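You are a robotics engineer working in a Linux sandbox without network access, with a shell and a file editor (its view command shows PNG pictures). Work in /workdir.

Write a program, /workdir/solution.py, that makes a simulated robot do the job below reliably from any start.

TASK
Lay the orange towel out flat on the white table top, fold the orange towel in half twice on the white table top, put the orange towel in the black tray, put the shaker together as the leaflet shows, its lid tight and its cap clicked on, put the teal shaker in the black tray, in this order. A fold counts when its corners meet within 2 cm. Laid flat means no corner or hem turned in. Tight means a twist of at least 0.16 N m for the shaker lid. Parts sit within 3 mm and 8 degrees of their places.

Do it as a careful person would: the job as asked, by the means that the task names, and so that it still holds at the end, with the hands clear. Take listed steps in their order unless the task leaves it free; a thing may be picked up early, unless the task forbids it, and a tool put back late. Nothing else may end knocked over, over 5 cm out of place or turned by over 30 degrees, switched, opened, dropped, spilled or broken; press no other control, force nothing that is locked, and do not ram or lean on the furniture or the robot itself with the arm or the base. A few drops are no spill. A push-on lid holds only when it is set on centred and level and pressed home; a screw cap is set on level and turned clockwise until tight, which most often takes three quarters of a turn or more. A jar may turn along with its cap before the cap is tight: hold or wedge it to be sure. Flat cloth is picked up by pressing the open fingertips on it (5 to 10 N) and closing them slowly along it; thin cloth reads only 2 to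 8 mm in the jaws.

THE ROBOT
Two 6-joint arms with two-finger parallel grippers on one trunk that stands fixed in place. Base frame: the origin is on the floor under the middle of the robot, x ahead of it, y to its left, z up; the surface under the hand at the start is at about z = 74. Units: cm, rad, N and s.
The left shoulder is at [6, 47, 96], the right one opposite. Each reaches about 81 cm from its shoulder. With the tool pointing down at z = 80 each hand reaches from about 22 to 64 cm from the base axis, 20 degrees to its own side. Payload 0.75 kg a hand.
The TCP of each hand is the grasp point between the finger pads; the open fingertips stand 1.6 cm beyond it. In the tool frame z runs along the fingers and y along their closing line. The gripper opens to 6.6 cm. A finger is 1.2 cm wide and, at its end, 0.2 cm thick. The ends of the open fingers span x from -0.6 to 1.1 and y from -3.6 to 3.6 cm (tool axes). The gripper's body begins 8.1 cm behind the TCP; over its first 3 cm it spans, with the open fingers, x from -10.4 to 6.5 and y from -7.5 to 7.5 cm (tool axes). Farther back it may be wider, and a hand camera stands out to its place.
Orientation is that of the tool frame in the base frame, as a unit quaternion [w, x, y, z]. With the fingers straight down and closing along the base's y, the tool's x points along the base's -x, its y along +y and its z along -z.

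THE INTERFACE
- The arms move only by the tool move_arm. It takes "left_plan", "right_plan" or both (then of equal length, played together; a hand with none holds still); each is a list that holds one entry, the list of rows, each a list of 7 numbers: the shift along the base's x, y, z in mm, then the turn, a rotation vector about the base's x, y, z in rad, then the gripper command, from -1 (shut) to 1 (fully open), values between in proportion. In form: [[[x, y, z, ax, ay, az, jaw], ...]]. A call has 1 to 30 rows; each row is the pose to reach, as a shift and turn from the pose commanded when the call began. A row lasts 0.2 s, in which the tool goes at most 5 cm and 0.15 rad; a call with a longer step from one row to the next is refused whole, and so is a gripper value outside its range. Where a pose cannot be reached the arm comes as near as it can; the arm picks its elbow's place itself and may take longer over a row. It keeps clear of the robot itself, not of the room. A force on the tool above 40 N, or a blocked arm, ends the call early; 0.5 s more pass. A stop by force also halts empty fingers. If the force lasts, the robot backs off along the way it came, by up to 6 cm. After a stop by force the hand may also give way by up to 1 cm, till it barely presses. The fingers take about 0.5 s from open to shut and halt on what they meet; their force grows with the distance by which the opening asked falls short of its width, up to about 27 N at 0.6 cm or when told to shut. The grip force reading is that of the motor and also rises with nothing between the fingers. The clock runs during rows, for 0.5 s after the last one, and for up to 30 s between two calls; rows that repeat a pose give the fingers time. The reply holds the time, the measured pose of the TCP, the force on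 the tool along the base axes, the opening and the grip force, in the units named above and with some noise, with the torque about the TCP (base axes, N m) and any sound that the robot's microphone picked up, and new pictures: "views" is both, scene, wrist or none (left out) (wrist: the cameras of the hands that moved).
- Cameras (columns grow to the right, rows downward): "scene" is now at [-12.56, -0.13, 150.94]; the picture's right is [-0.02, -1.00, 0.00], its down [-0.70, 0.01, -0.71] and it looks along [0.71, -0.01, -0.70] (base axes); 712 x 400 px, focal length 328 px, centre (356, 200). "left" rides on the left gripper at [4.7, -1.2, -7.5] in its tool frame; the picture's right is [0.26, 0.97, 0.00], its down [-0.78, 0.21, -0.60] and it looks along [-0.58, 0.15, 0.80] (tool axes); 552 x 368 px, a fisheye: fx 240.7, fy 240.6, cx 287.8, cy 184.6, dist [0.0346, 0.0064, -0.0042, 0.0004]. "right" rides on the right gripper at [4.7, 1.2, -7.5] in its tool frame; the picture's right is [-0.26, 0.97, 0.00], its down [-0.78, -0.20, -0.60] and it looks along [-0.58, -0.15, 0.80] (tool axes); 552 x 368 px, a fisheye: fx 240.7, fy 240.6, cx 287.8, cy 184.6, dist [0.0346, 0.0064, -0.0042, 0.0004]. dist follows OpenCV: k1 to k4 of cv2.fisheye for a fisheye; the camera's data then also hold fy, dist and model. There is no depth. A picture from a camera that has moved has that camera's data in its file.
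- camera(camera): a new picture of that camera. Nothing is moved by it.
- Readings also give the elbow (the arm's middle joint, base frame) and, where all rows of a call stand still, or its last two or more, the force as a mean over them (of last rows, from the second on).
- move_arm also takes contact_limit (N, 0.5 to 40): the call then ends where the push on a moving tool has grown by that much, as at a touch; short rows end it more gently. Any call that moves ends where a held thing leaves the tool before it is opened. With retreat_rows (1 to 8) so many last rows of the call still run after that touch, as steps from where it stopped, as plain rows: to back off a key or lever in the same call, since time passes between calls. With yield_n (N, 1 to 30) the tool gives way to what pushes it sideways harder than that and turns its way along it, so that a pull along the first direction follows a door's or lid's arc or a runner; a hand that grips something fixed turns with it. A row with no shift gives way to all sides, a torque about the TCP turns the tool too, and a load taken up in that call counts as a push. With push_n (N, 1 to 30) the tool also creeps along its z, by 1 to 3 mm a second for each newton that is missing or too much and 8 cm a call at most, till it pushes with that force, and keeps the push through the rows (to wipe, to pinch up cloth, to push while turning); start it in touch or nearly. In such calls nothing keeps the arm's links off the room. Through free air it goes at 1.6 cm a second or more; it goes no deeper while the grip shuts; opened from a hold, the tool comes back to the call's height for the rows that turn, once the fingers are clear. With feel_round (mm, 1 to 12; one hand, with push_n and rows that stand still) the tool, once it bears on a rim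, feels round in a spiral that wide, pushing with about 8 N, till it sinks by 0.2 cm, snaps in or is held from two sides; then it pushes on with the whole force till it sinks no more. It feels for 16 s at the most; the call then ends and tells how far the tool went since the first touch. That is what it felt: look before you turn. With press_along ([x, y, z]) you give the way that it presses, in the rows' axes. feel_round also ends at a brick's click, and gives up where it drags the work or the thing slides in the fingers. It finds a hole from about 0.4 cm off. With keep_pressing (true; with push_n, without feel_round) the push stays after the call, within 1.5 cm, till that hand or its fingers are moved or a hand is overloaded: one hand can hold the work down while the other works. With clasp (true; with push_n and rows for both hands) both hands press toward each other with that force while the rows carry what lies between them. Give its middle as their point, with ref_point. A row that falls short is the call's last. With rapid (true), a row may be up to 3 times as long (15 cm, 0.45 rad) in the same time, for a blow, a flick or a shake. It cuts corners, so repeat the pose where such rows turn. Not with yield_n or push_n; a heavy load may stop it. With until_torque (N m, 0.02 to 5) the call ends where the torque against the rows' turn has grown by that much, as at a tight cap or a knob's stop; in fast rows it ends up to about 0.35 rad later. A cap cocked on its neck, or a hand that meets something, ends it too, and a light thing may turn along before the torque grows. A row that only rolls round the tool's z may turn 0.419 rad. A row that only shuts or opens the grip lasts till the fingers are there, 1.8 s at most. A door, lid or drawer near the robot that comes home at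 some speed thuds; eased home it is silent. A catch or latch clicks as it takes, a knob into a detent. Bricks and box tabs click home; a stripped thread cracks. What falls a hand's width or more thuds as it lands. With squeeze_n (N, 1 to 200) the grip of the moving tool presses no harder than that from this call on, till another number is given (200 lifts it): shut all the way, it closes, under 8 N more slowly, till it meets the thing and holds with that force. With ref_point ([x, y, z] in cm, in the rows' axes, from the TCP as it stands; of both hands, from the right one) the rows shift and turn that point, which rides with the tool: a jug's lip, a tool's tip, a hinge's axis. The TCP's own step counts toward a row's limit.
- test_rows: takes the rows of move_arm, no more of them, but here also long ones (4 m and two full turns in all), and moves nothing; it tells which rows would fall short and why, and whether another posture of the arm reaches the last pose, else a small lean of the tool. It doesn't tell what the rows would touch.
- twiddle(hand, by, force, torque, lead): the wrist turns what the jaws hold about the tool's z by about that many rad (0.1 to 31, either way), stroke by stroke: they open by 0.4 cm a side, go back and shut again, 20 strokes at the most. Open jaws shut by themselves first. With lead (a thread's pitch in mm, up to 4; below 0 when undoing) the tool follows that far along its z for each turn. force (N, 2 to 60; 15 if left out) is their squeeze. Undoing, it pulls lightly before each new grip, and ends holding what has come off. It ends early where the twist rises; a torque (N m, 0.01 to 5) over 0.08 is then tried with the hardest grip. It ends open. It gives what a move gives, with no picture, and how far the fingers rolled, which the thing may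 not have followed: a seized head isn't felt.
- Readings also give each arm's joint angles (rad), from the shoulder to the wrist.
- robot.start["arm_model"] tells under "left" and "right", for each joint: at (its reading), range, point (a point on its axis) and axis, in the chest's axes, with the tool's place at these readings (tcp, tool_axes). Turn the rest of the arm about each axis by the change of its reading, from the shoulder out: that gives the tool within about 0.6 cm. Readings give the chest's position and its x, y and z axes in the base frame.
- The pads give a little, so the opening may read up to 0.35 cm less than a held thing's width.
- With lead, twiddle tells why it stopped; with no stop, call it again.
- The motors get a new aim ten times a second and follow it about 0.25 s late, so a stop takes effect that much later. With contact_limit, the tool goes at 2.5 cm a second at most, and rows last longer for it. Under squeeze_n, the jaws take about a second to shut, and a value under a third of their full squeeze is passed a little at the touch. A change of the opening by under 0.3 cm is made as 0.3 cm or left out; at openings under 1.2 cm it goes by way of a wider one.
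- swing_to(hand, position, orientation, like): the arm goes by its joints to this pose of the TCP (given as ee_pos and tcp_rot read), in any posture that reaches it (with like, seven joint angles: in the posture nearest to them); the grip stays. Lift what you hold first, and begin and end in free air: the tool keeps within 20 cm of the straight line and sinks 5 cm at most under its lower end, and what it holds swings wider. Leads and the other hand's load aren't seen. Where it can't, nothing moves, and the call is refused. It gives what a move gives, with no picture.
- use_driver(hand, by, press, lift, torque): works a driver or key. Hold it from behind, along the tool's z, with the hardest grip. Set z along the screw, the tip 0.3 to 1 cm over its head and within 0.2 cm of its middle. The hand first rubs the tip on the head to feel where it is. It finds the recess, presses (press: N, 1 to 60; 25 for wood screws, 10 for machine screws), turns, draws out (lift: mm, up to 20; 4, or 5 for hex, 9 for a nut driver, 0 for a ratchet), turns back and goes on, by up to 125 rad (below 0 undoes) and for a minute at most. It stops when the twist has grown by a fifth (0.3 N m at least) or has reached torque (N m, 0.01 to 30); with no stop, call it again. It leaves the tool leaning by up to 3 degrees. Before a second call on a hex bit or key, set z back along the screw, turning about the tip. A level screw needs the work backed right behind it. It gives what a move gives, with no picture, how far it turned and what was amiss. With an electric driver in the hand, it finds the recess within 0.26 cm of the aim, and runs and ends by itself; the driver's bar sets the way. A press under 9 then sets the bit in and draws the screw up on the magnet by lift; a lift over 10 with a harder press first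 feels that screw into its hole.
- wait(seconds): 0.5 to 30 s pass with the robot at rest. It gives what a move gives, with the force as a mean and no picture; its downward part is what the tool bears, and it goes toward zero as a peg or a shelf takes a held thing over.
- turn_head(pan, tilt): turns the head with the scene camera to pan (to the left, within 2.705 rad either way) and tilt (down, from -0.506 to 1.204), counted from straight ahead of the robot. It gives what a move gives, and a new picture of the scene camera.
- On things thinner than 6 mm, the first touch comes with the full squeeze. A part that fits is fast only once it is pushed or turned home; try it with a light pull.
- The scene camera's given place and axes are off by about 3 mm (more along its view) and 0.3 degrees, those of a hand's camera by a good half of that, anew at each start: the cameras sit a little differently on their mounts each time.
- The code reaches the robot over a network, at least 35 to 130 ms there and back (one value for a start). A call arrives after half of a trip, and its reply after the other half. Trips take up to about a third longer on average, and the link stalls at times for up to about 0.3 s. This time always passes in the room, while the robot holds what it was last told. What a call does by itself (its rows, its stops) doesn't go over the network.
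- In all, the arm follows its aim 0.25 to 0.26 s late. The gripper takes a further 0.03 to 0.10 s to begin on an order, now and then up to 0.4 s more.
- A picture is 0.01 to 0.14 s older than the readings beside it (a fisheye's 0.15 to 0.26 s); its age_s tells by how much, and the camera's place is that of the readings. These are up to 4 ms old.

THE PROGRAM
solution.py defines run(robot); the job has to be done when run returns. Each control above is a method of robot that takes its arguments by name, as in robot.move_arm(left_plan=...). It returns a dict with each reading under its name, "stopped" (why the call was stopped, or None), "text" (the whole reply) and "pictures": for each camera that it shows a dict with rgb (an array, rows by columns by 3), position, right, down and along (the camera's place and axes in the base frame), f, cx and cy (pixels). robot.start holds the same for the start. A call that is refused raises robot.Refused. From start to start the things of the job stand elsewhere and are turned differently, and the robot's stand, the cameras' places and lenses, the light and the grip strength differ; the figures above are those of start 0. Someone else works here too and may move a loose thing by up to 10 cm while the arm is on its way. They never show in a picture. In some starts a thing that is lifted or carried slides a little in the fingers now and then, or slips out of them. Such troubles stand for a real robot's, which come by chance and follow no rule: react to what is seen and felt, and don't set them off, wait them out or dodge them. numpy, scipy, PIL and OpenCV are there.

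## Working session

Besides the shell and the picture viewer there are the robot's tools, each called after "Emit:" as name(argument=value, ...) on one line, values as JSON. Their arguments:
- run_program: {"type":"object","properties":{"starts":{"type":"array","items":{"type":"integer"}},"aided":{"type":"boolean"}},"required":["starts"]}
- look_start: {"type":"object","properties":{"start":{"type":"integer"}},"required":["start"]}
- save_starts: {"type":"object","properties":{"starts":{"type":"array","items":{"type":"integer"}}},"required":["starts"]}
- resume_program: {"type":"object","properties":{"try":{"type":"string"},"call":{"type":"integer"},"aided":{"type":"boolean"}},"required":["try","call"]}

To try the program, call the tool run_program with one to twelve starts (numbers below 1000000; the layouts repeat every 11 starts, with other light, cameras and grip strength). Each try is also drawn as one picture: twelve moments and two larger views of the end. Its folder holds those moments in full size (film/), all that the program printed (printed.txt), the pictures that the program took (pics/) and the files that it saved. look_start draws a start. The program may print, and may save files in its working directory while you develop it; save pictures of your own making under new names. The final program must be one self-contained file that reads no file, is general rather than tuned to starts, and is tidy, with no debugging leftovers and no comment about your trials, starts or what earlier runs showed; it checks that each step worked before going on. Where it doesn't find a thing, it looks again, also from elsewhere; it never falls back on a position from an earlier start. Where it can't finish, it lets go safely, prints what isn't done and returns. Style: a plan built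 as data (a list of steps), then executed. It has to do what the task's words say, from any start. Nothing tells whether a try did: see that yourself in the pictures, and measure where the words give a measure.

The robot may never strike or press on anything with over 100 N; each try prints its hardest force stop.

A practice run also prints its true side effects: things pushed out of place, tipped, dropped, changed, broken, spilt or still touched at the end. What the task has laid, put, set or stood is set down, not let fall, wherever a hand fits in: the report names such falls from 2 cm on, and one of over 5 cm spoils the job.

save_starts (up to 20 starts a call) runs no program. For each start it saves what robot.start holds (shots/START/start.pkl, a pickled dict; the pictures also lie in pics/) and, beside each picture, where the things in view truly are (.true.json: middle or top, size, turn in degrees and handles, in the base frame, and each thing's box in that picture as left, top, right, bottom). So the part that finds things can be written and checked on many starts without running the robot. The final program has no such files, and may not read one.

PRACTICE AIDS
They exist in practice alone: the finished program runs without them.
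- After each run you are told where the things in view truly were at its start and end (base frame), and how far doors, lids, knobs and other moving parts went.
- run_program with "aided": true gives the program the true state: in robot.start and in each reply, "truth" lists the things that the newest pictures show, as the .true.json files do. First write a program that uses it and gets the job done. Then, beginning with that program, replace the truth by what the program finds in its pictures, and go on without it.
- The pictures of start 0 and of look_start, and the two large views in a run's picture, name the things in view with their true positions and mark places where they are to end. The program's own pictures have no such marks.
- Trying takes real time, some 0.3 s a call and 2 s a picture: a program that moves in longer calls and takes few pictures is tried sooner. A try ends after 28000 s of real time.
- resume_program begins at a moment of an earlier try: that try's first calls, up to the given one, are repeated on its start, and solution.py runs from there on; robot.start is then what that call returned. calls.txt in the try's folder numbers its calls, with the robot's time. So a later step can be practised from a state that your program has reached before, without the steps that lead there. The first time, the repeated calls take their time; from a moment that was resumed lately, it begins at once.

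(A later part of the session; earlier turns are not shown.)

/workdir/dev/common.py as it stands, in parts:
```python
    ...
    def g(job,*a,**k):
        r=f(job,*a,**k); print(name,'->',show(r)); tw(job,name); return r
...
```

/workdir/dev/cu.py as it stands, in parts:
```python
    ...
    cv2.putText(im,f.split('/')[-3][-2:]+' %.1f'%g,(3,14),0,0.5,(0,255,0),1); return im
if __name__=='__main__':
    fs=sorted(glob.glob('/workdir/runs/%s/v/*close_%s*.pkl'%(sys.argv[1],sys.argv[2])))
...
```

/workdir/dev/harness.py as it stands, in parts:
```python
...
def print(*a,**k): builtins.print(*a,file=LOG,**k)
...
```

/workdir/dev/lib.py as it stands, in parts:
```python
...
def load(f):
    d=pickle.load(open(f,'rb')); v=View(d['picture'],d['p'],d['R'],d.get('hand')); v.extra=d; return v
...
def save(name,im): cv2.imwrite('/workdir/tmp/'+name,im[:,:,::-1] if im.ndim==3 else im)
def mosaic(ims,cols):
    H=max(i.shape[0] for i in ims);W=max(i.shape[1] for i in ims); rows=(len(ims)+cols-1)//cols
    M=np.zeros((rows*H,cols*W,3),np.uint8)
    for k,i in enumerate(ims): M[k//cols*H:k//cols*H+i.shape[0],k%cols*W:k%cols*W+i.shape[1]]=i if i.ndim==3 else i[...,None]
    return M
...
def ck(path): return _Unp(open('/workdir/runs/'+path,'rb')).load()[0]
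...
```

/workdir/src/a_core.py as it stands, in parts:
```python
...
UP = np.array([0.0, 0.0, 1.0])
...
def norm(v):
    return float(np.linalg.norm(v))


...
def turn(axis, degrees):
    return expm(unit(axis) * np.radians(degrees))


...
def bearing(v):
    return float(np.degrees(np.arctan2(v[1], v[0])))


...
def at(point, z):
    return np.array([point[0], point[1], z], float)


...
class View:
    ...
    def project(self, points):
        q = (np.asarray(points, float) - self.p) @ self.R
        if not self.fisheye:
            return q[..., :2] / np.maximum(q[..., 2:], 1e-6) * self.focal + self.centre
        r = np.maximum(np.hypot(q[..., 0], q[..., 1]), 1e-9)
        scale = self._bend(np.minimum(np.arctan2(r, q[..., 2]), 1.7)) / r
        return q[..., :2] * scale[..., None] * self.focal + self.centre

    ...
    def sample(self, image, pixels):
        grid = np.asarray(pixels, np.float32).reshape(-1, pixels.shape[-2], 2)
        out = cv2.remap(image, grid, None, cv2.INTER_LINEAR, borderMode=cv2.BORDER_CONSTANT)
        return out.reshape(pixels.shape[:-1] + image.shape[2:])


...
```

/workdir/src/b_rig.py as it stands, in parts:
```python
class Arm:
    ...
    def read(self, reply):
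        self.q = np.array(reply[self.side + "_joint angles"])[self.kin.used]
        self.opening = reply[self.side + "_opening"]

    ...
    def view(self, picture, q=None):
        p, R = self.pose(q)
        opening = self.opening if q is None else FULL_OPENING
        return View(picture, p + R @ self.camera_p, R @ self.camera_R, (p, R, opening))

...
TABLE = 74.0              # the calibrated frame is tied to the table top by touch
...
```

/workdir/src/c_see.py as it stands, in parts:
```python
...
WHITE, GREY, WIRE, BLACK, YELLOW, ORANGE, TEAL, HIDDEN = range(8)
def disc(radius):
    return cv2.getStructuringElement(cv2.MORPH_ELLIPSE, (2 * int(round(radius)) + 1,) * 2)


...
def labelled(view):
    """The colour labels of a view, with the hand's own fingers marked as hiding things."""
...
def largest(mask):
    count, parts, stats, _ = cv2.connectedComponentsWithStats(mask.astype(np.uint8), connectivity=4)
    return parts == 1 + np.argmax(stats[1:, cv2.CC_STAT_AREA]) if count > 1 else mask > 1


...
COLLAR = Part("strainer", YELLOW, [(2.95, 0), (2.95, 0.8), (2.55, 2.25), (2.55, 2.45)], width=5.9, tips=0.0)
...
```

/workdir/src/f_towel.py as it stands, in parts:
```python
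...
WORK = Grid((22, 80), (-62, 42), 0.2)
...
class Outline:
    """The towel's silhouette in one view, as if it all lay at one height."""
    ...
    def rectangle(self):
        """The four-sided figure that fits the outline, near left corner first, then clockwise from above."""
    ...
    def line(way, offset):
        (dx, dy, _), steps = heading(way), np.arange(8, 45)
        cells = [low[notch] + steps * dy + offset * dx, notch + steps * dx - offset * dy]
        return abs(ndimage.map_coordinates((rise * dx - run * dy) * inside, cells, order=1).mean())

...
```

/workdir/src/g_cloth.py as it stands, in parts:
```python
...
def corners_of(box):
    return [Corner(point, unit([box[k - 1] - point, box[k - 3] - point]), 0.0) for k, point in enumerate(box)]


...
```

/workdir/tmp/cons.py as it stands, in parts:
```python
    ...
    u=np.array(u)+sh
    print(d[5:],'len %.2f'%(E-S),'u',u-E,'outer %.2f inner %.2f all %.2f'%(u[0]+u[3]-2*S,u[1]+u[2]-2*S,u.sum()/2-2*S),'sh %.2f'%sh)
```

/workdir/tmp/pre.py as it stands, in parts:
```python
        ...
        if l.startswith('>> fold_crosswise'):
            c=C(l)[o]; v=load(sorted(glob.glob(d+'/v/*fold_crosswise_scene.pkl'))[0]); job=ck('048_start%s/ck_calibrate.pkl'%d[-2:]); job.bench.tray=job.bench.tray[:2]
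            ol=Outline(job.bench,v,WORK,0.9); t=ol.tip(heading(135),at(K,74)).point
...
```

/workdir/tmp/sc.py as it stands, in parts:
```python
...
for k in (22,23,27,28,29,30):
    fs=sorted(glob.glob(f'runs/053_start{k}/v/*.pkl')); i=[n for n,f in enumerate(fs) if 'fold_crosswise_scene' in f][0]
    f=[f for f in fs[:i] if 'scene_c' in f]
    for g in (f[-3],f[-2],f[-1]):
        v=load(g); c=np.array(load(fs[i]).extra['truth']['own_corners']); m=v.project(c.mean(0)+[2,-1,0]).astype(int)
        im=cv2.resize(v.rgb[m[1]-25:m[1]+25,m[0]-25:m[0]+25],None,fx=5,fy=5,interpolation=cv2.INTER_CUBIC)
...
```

View /workdir/tmp/a.png

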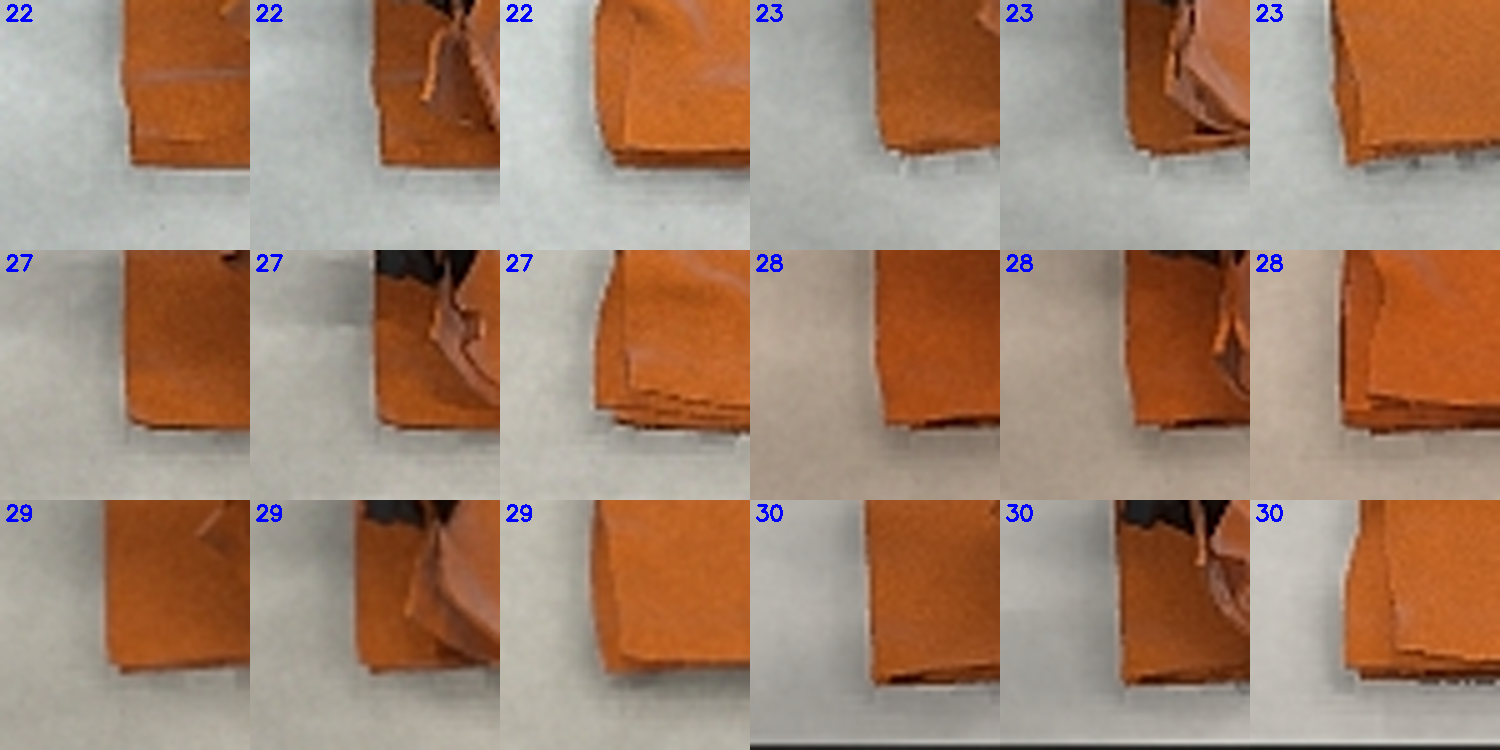

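```bash
cd /workdir
cat > dev/stack.py <<'E'
class Stack:
    """The corners of the folded towel that lie on one another, as close views show them."""

    STEP = 0.05

    def __init__(self, corner, layers, floor=0.0):
        self.corner, self.floor = corner, TABLE + floor
        self.top = self.floor + 0.6 * layers - 0.1
        span = np.arange(-3.5, 6.5, self.STEP)
        square = turn(UP, bearing(corner.inward) - 45)
        self.spots = at(corner.point, 0.0) + span[:, None, None] * square[:, 0] + span[:, None] * square[:, 1]

    def seen(self, view, image, z):
        return view.sample(image.astype(np.float32), view.project(self.spots + z * UP))

    def cloth(self, view, z):
        """Where the view shows cloth, as if it all lay at this height; what it cannot see counts as cloth."""
        rgb = cv2.GaussianBlur(view.rgb.astype(np.float32), (0, 0), 0.8)
        warmth = self.seen(view, (rgb[..., 0] - rgb[..., 2]) / (rgb[..., 0] + rgb[..., 2] + 25), z)
        shown = self.seen(view, labelled(view) != HIDDEN, z) > 0.99
        return ndimage.binary_fill_holes(largest(warmth > 0.2)), shown

    def tips(self, cloth, shown):
        """The sharp corners of a silhouette."""
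        share = cv2.filter2D(cloth.astype(np.float32), -1, disc(7) / disc(7).sum())
        rim = cloth & (ndimage.binary_erosion(cloth) == 0) & ndimage.binary_erosion(shown, iterations=8)
        share = np.where(rim, share, 1.0)
        return np.argwhere((share == ndimage.minimum_filter(share, 11)) & (share < 0.42))

    def hems(self, view):
        """For each spot, how clearly a hem runs inward from it: along the rows, and along the columns."""
        rgb = view.rgb.astype(np.float32) + 8
        shades = [self.seen(view, np.log(rgb[..., 0]), self.top), self.seen(view, 0.45 * np.log(rgb[..., 2] / rgb[..., 0]), self.top)]
        strengths = []
        for flip in (np.asarray, np.transpose):
            best = 0.0
            for slant in np.tan(np.radians(np.arange(-24, 25, 4))):
                kernel = np.zeros((16, 21), np.float32)
                cv2.line(kernel, (160, 0), (int(160 + 16 * 15 * slant), 240), 1.0, 1, cv2.LINE_8, 4)
                lines = [cv2.filter2D(ndimage.gaussian_filter1d(flip(shade), 1.2, 1, order=1), -1, kernel / kernel.sum(), anchor=(10, 0))
                         for shade in shades]
                piece = ndimage.maximum_filter1d(np.hypot(*lines), 3, 1)
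                run = []
                for k in range(3):
                    run.append(ndimage.shift(ndimage.maximum_filter1d(piece, 1 + 2 * k, 1), (-2 - 14 * k, -(2 + 14 * k) * slant), order=0))
                best = np.maximum(best, np.min(run, 0))
            strengths.append(flip(best))
        return strengths
E
cat > tmp/det.py <<'E'
import sys,re; sys.path.insert(0,'dev')
from lib import *
exec(open('dev/stack.py').read())
JOBS={}
def cases(pat='053*'):
    out=[]
    for f in sorted(glob.glob('runs/%s/v/*close_f?_*_a.pkl'%pat)):
        d=f[:f.index('/v/')]; n=int(f.split('/')[-1][:3]); tag,side=f.split('_')[-3:-1]; k=d[-2:]
        if k not in JOBS: JOBS[k]=ck('048_start%s/ck_calibrate.pkl'%k); JOBS[k].bench.tray=JOBS[k].bench.tray[:2]
        fs=sorted(glob.glob(d+'/v/*.pkl')); sc=[g for g in fs if g<f and re.search('(wise|towel)_scene',g)][-1]
        views={g[-5]:load(g) for g in fs if 0<=int(g.split('/')[-1][:3])-n<4 and '%s_%s'%(tag,side) in g}
        layers=2 if tag=='f1' else 4; floor=0.4*(tag=='f3')
        box=Outline(JOBS[k].bench,load(sc),WORK,floor+0.33*layers).rectangle()
        c=np.array(views['a'].extra['truth']['own_corners'])
        if tag=='f1': c=c[(c[:,1]>c[:,1].mean())==(side=='left')]
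        c=c[np.argsort(c[:,2])]
        corner=min(corners_of(box),key=lambda q:norm(q.point[:2]-c.mean(0)[:2]))
        out.append((k+tag+side[0],views,corner,layers,floor,c))
    return out
if __name__=='__main__':
    ims=[]
    for name,views,corner,layers,floor,c in cases():
        if sys.argv[1] not in name: continue
        s=Stack(corner,layers,floor); v=views['a']; im=np.clip(s.seen(v,v.rgb,s.top),0,255).astype(np.uint8)
        h=s.hems(v); both=np.minimum(*h)
        cl,sh=s.cloth(v,s.top-0.3*layers+0.3)
        for t in s.tips(cl,sh): cv2.circle(im,(int(t[1]),int(t[0])),3,(0,0,255),1)
        cv2.putText(im,name,(3,14),0,0.5,(0,255,0),1)
        ims+=[im,np.clip(np.dstack([h[0],h[1],both])*255/0.03,0,255).astype(np.uint8)]
    save('a.png',mosaic(ims,8))
E
python3 tmp/det.py f
```

```text
(no output)
```

View /workdir/tmp/a.png

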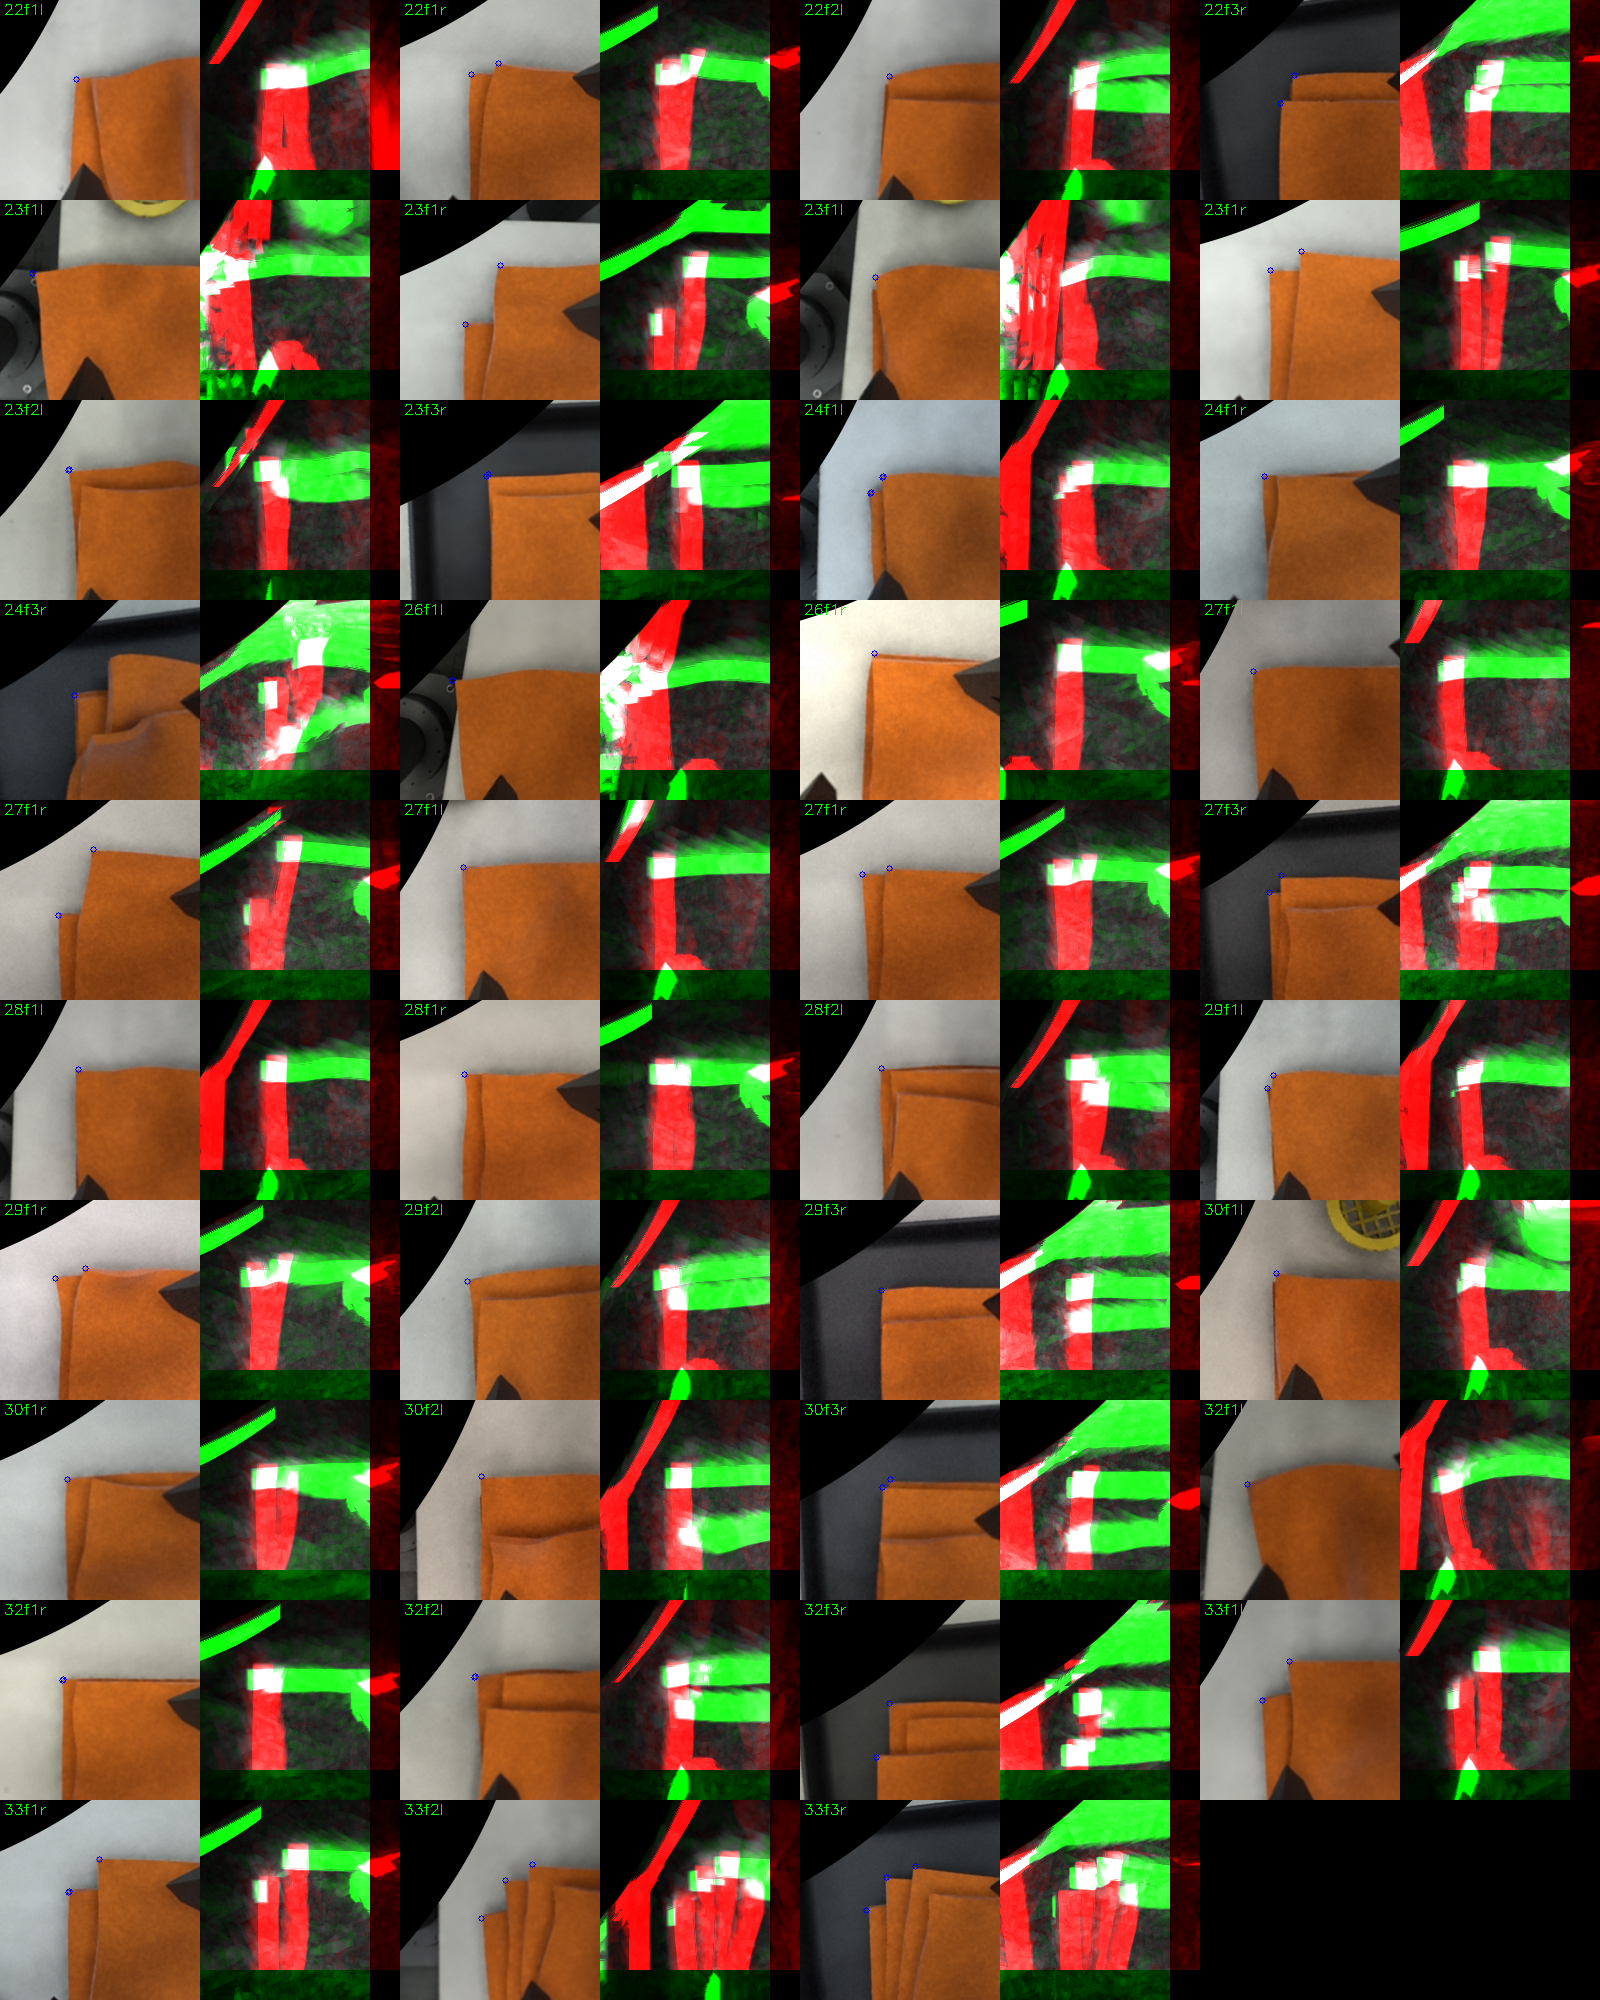

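```bash
cd /workdir; cat > dev/stack.py <<'E'
class Stack:
    """The corners of the folded towel that lie on one another, as close views show them."""

    def __init__(self, corner, layers, floor=0.0):
        self.floor, self.top = TABLE + floor, TABLE + floor + 0.6 * layers - 0.1
        span, square = np.arange(-3.5, 6.5, 0.05), turn(UP, bearing(corner.inward) - 45)
        self.spots = at(corner.point, 0.0) + span[:, None, None] * square[:, 0] + span[:, None] * square[:, 1]

    def seen(self, view, image, z):
        return view.sample(image.astype(np.float32), view.project(self.spots + z * UP))

    def cloth(self, view, z):
        """Where the view shows cloth, as if it all lay at this height, and where it shows anything."""
        red, _, blue = np.moveaxis(cv2.GaussianBlur(view.rgb.astype(np.float32), (0, 0), 0.8), 2, 0)
        shown = self.seen(view, labelled(view) != HIDDEN, z) > 0.99
        return ndimage.binary_fill_holes(largest(self.seen(view, (red - blue) / (red + blue + 25), z) > 0.2)), shown

    def tips(self, cloth, shown):
        """The sharp corners of a silhouette."""
        share = cv2.filter2D(cloth.astype(np.float32), -1, disc(7) / disc(7).sum())
        rim = cloth & ~ndimage.binary_erosion(cloth) & ndimage.binary_erosion(shown, iterations=8)
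        share = np.where(rim, share, 1.0)
        return self.spots[(share == ndimage.minimum_filter(share, 11)) & (share < 0.43)]

    def top_tip(self, view):
        """The corner of the top layer, which shows from above as a smooth patch between two hems."""
        red, _, blue = np.moveaxis(np.log(view.rgb + 8.0), 2, 0)
        shades = [self.seen(view, shade, self.top) for shade in (red, 0.45 * (blue - red))]
        hems = np.max([np.hypot(*(ndimage.gaussian_filter(shade, blur, order) for shade in shades))
                       for blur, order in (((1.4, 3.5), (1, 0)), ((3.5, 1.4), (0, 1)))], 0)
        cloth, shown = self.cloth(view, self.top)
        smooth = cloth & (hems < K * np.median(hems[cloth])); self.dbg=hems/np.median(hems[cloth])
        smooth = ndimage.binary_fill_holes(smooth)
        patch = np.argwhere(largest(cv2.morphologyEx(smooth.astype(np.uint8), cv2.MORPH_OPEN, np.ones((O, O))))); self.patch=patch
        near = patch[patch.sum(1) < patch.sum(1).min() + 10]
        return self.spots[tuple(np.maximum(near.min(0) - 3, 0))]
K=3.0; O=13
E
cat > tmp/det2.py <<'E'
import sys; sys.path.insert(0,'tmp')
from det import *
ims=[]
for name,views,corner,layers,floor,c in cases():
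    if sys.argv[1] not in name: continue
    s=Stack(corner,layers,floor); v=views['a']; im=np.clip(s.seen(v,v.rgb,s.top),0,255).astype(np.uint8)
    cell=lambda p:tuple(int(x) for x in np.unravel_index(np.argmin(np.linalg.norm((s.spots-p)[...,:2],axis=-1)),s.spots.shape[:2])[::-1])
    D=s.top_tip(v); T=s.tips(*s.cloth(v,(s.top+s.floor)/2+0.2))
    cs=[s.cloth(views[k],s.floor+0.05) for k in views]
    hull=np.all([cl|~sh for cl,sh in cs],0); H=s.tips(largest(hull),np.all([sh for _,sh in cs],0))
    P=np.vstack([D,T,H])[:,:2]; g=lambda P:max(norm(a-b) for a in P for b in P)
    print(name,'true %.2f'%g(c[:,:2]),'above %.2f'%g(np.vstack([D,T])[:,:2]),'all %.2f'%g(P),'D err',(D-c[-1])[:2],'A err',min((h-c[0] for h in H),key=lambda e:norm(e[:2]),default=np.zeros(3))[:2])
    m=np.clip(s.dbg*25,0,255).astype(np.uint8); m=np.dstack([m]*3); m[s.patch[:,0],s.patch[:,1],2]=150; m[hull&~ndimage.binary_erosion(hull)]=(255,0,0)
    for p in c: cv2.drawMarker(im,cell(p),(255,255,255),0,6)
    for t in T: cv2.circle(im,cell(t),3,(0,0,255),1)
    for t in H: cv2.circle(im,cell(t),3,(255,0,255),1)
    cv2.circle(im,cell(D),3,(0,255,0),1); cv2.putText(im,name,(3,14),0,0.5,(0,255,0),1)
    ims+=[im[20:,20:],m[20:,20:]]
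save('a.png',mosaic(ims,10))
E
python3 tmp/det2.py f
```

```text
22f1l true 0.81 above 1.05 all 1.05 D err [ 0.67 -0.04] A err [ 0.58 -0.06]
22f1r true 1.39 above 1.46 all 3.16 D err [ 0.39 -0.51] A err [0.29 0.4 ]
22f2l true 1.10 above 1.21 all 1.21 D err [ 0.26 -0.13] A err [0.59 0.02]
22f3r true 1.28 above 1.57 all 1.57 D err [ 0.02 -0.15] A err [0.13 0.03]
23f1l true 4.70 above 0.35 all 0.47 D err [0.37 0.13] A err [-4.55 -0.29]
23f1r true 3.49 above 3.43 all 3.57 D err [-2.94  1.44] A err [0.1  0.39]
23f1l true 0.61 above 0.34 all 1.27 D err [0.29 0.47] A err [ 0.25 -0.2 ]
23f1r true 1.84 above 1.82 all 3.17 D err [0.14 0.01] A err [0.05 0.59]
23f2l true 2.56 above 1.10 all 1.10 D err [-0.03 -0.05] A err [-0.72  1.55]
23f3r true 2.69 above 1.04 all 2.86 D err [-0.17 -0.37] A err [ 0.   -0.24]
24f1l true 1.00 above 1.14 all 7.36 D err [0.37 0.17] A err [ 0.38 -0.95]
24f1r true 0.60 above 0.71 all 6.35 D err [0.33 0.49] A err [0.29 0.49]
24f3r true 3.20 above 4.82 all 4.82 D err [ 0.67 -0.26] A err [0.38 0.63]
26f1l true 4.61 above 0.35 all 5.04 D err [ 0.25 -0.01] A err [ 0.27 -0.45]
26f1r true 0.32 above 0.45 all 0.53 D err [0.25 0.25] A err [0.1  0.44]
27f1l true 0.80 above 0.07 all 1.50 D err [-0.16  0.11] A err [-0.11 -0.59]
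27f1r true 3.76 above 3.74 all 3.78 D err [-0.16 -0.28] A err [-0.3  -0.27]
27f1l true 1.51 above 0.16 all 0.16 D err [-0.03  0.02] A err [0. 0.]
27f1r true 1.33 above 1.38 all 2.66 D err [-0.15 -0.38] A err [-0.24 -0.08]
27f3r true 1.73 above 1.93 all 1.93 D err [-0.16 -0.18] A err [-0.33 -0.4 ]
28f1l true 1.60 above 0.16 all 1.35 D err [-0.01  0.13] A err [-0.07  0.53]
28f1r true 0.91 above 0.91 all 0.91 D err [0.24 0.04] A err [0.18 0.24]
28f2l true 1.64 above 1.66 all 1.66 D err [-0.12  0.07] A err [0. 0.]
29f1l true 0.72 above 0.74 all 1.30 D err [-0.42  0.02] A err [-0.01 -0.68]
29f1r true 1.49 above 1.58 all 1.58 D err [ 0.24 -0.36] A err [0.18 0.26]
29f2l true 1.17 above 1.17 all 3.06 D err [-0.44 -0.03] A err [-0.15 -0.26]
29f3r true 1.61 above 1.75 all 1.75 D err [ 0.41 -0.31] A err [ 0.31 -0.15]
30f1l true 0.41 above 0.20 all 0.45 D err [-0.33 -0.38] A err [-0.23 -0.23]
30f1r true 1.30 above 1.11 all 1.11 D err [-0.21 -0.03] A err [-0.29  0.42]
30f2l true 3.04 above 3.35 all 3.35 D err [-0.31 -0.51] A err [-0.32 -0.3 ]
30f3r true 3.22 above 3.27 all 3.36 D err [-0.16  0.34] A err [-0.29  0.37]
32f1l true 1.70 above 0.39 all 1.98 D err [0.08 0.18] A err [ 0.07 -0.29]
32f1r true 0.71 above 0.57 all 0.57 D err [ 0.22 -0.56] A err [ 0.14 -0.12]
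32f2l true 2.00 above 1.77 all 2.38 D err [-0.17 -0.31] A err [-0.03  0.05]
32f3r true 3.97 above 2.84 all 4.10 D err [ 0.04 -0.44] A err [-0.03 -0.41]
33f1l true 2.39 above 2.37 all 2.48 D err [ 0.5  -0.12] A err [ 0.53 -0.21]
33f1r true 2.19 above 2.26 all 3.03 D err [-1.43  1.48] A err [0.23 1.03]
33f2l true 4.30 above 3.68 all 3.68 D err [-1.01  0.76] A err [1.68 0.77]
33f3r true 3.40 above 3.29 all 3.54 D err [ 0.19 -0.3 ] A err [ 0.33 -0.17]
```

View /workdir/tmp/a.png

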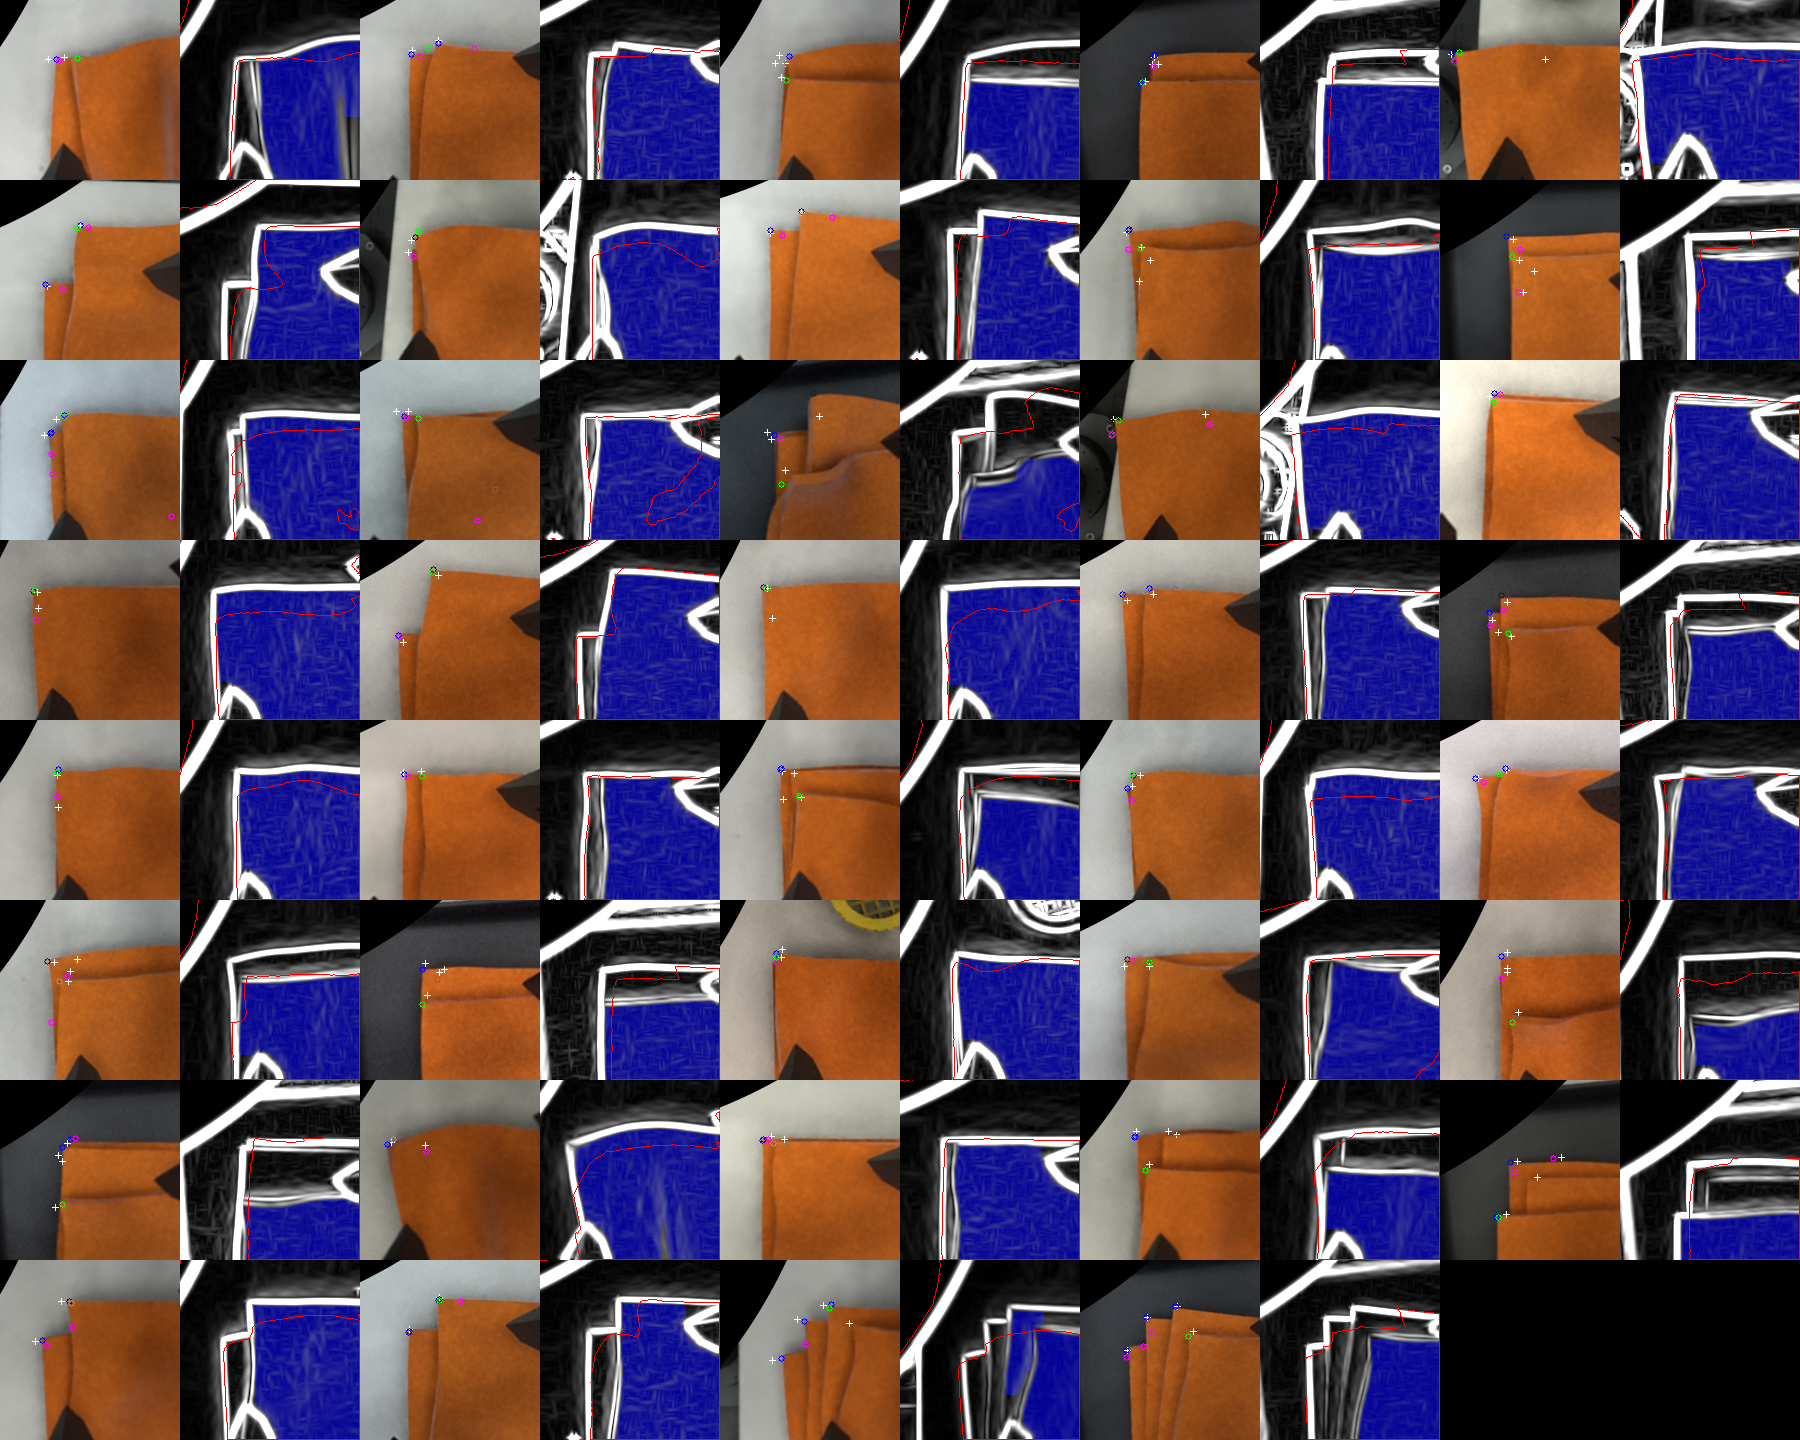

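```bash
cd /workdir; wc -l src/*.py; cat src/i_plan.py; cat dev/stack.py
```

```text
   170 src/a_core.py
   410 src/b_rig.py
   233 src/c_see.py
   230 src/d_bench.py
   197 src/e_parts.py
   153 src/f_towel.py
   536 src/g_cloth.py
   434 src/h_shaker.py
   109 src/i_plan.py
  2472 total


# ---------------------------------------------------------------- the plan

class Job:
    """The robot, the bench, and how far the work has got."""

    def __init__(self, robot):
        self.rig = Rig(robot)
        self.bench = Bench(self.rig)
        self.twists = {}          # arm: how far its hand is turned against the corner that it holds
        self.relaid = 0           # how often in a row the towel was laid anew from a hem
        self.held = None          # the part in the left hand, its foot and its axes in the tool frame
        self.fitted = []
        self.mouth = None         # the bottle's mouth in the frame of the right hand, which holds it
        self.eye = None           # the bearing that the ring's eye is to have
        self.empty = None         # how bright the empty bottle's floor looks
        self.screwed = 0.0        # how far the lid has been turned
        self.twist = 0.0          # the twist that it took in the end

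    def loose(self):
        return [part for part in PARTS if part not in self.fitted]


def parts_found(job):
    find_loose(job)
    return all(part in job.bench.places for part in PARTS)


def has_room(job):
    return parts_found(job) and not in_the_way(job.bench, PARTS, 0.6)


def drop_part(job):
    """Stand the part that the left hand still holds on the table, and open that hand."""
    rig, arm = job.rig, job.rig.left
    if job.held and holds(arm, job.held[0]):
        set_aside(job)
    job.held = None
    rig.grip([arm], FULL_OPENING, rows=4)
    job.bench.rise(arm)


# A step is tried until its check holds, and `tidy` frees the hands after a try that broke off.
# If a failed try has also undone the step before, the work goes back to the step numbered `back`.
Step = collections.namedtuple("Step", "name do check tidy tries back", defaults=(4, None))


def fitting(part):
    return Step(f"put the {part.name} in its place", functools.partial(fit, part=part),
                functools.partial(sits, part=part), drop_part)


PLAN = [
    Step("find the table, the tray and the parts", calibrate, parts_found, drop_part, 2),
    Step("clear a stretch of the table", make_room, has_room, drop_part, 12),
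    Step("lay the towel out flat", spread, is_flat, drop_cloth, 20),
    Step("fold the towel lengthwise", fold_lengthwise, is_strip, drop_cloth, 8, back=1),
    Step("fold the towel crosswise", fold_crosswise, is_folded, drop_cloth, 6, back=1),
    Step("put the towel in the tray", stow_towel, towel_in_tray, drop_cloth, 4, back=1),
    Step("stand the bottle within reach of both hands", stand_bottle, at_site, drop_part),
    fitting(BALL),
    fitting(RING),
    fitting(STRAINER),
    fitting(LID),
    Step("screw the lid tight", screw_lid, lid_is_tight, drop_part, 3),
    fitting(CAP),
    Step("put the shaker in the tray", stow_shaker, shaker_in_tray, drop_shaker, 3),
]


def attempt(job, *actions):
    """Do these in turn; give what the last one tells, or None if one of them breaks off."""
    try:
        return [action(job) for action in actions][-1]
    except Trouble as trouble:
        print(f"trouble: {trouble}")
        return None


def execute(job, plan, index=0):
    """Work through the plan; give the steps that are not done."""
    tried = collections.Counter()
    while index < len(plan) and tried[index] < plan[index].tries:
        step = plan[index]
        tried[index] += 1
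        if attempt(job, step.do, step.check):
            print(f"done: {step.name}")
            index += 1
        else:
            attempt(job, step.tidy)
            if step.back is not None and not attempt(job, plan[index - 1].check):
                index = step.back
    return plan[index:]


def clear_hands(job):
    job.bench.park(job.rig.left)
    if has_bottle(job):
        release_bottle(job)
    job.bench.park(job.rig.right)


def run(robot):
    job = Job(robot)
    left_over = execute(job, PLAN)
    attempt(job, clear_hands)
    for step in left_over:
        print(f"not done: {step.name}")
class Stack:
    """The corners of the folded towel that lie on one another, as close views show them."""

    def __init__(self, corner, layers, floor=0.0):
        self.floor, self.top = TABLE + floor, TABLE + floor + 0.6 * layers - 0.1
        span, square = np.arange(-3.5, 6.5, 0.05), turn(UP, bearing(corner.inward) - 45)
        self.spots = at(corner.point, 0.0) + span[:, None, None] * square[:, 0] + span[:, None] * square[:, 1]

    def seen(self, view, image, z):
        return view.sample(image.astype(np.float32), view.project(self.spots + z * UP))

    def cloth(self, view, z):
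        """Where the view shows cloth, as if it all lay at this height, and where it shows anything."""
        red, _, blue = np.moveaxis(cv2.GaussianBlur(view.rgb.astype(np.float32), (0, 0), 0.8), 2, 0)
        shown = self.seen(view, labelled(view) != HIDDEN, z) > 0.99
        return ndimage.binary_fill_holes(largest(self.seen(view, (red - blue) / (red + blue + 25), z) > 0.2)), shown

    def tips(self, cloth, shown):
        """The sharp corners of a silhouette."""
        share = cv2.filter2D(cloth.astype(np.float32), -1, disc(7) / disc(7).sum())
        rim = cloth & ~ndimage.binary_erosion(cloth) & ndimage.binary_erosion(shown, iterations=8)
        share = np.where(rim, share, 1.0)
        return self.spots[(share == ndimage.minimum_filter(share, 11)) & (share < 0.43)]

    def top_tip(self, view):
        """The corner of the top layer, which shows from above as a smooth patch between two hems."""
        red, _, blue = np.moveaxis(np.log(view.rgb + 8.0), 2, 0)
        shades = [self.seen(view, shade, self.top) for shade in (red, 0.45 * (blue - red))]
        hems = np.max([np.hypot(*(ndimage.gaussian_filter(shade, blur, order) for shade in shades))
                       for blur, order in (((1.4, 3.5), (1, 0)), ((3.5, 1.4), (0, 1)))], 0)
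        cloth, shown = self.cloth(view, self.top)
        smooth = cloth & (hems < K * np.median(hems[cloth])); self.dbg=hems/np.median(hems[cloth])
        smooth = ndimage.binary_fill_holes(smooth)
        patch = np.argwhere(largest(cv2.morphologyEx(smooth.astype(np.uint8), cv2.MORPH_OPEN, np.ones((O, O))))); self.patch=patch
        near = patch[patch.sum(1) < patch.sum(1).min() + 10]
        return self.spots[tuple(np.maximum(near.min(0) - 3, 0))]
K=3.0; O=13
```

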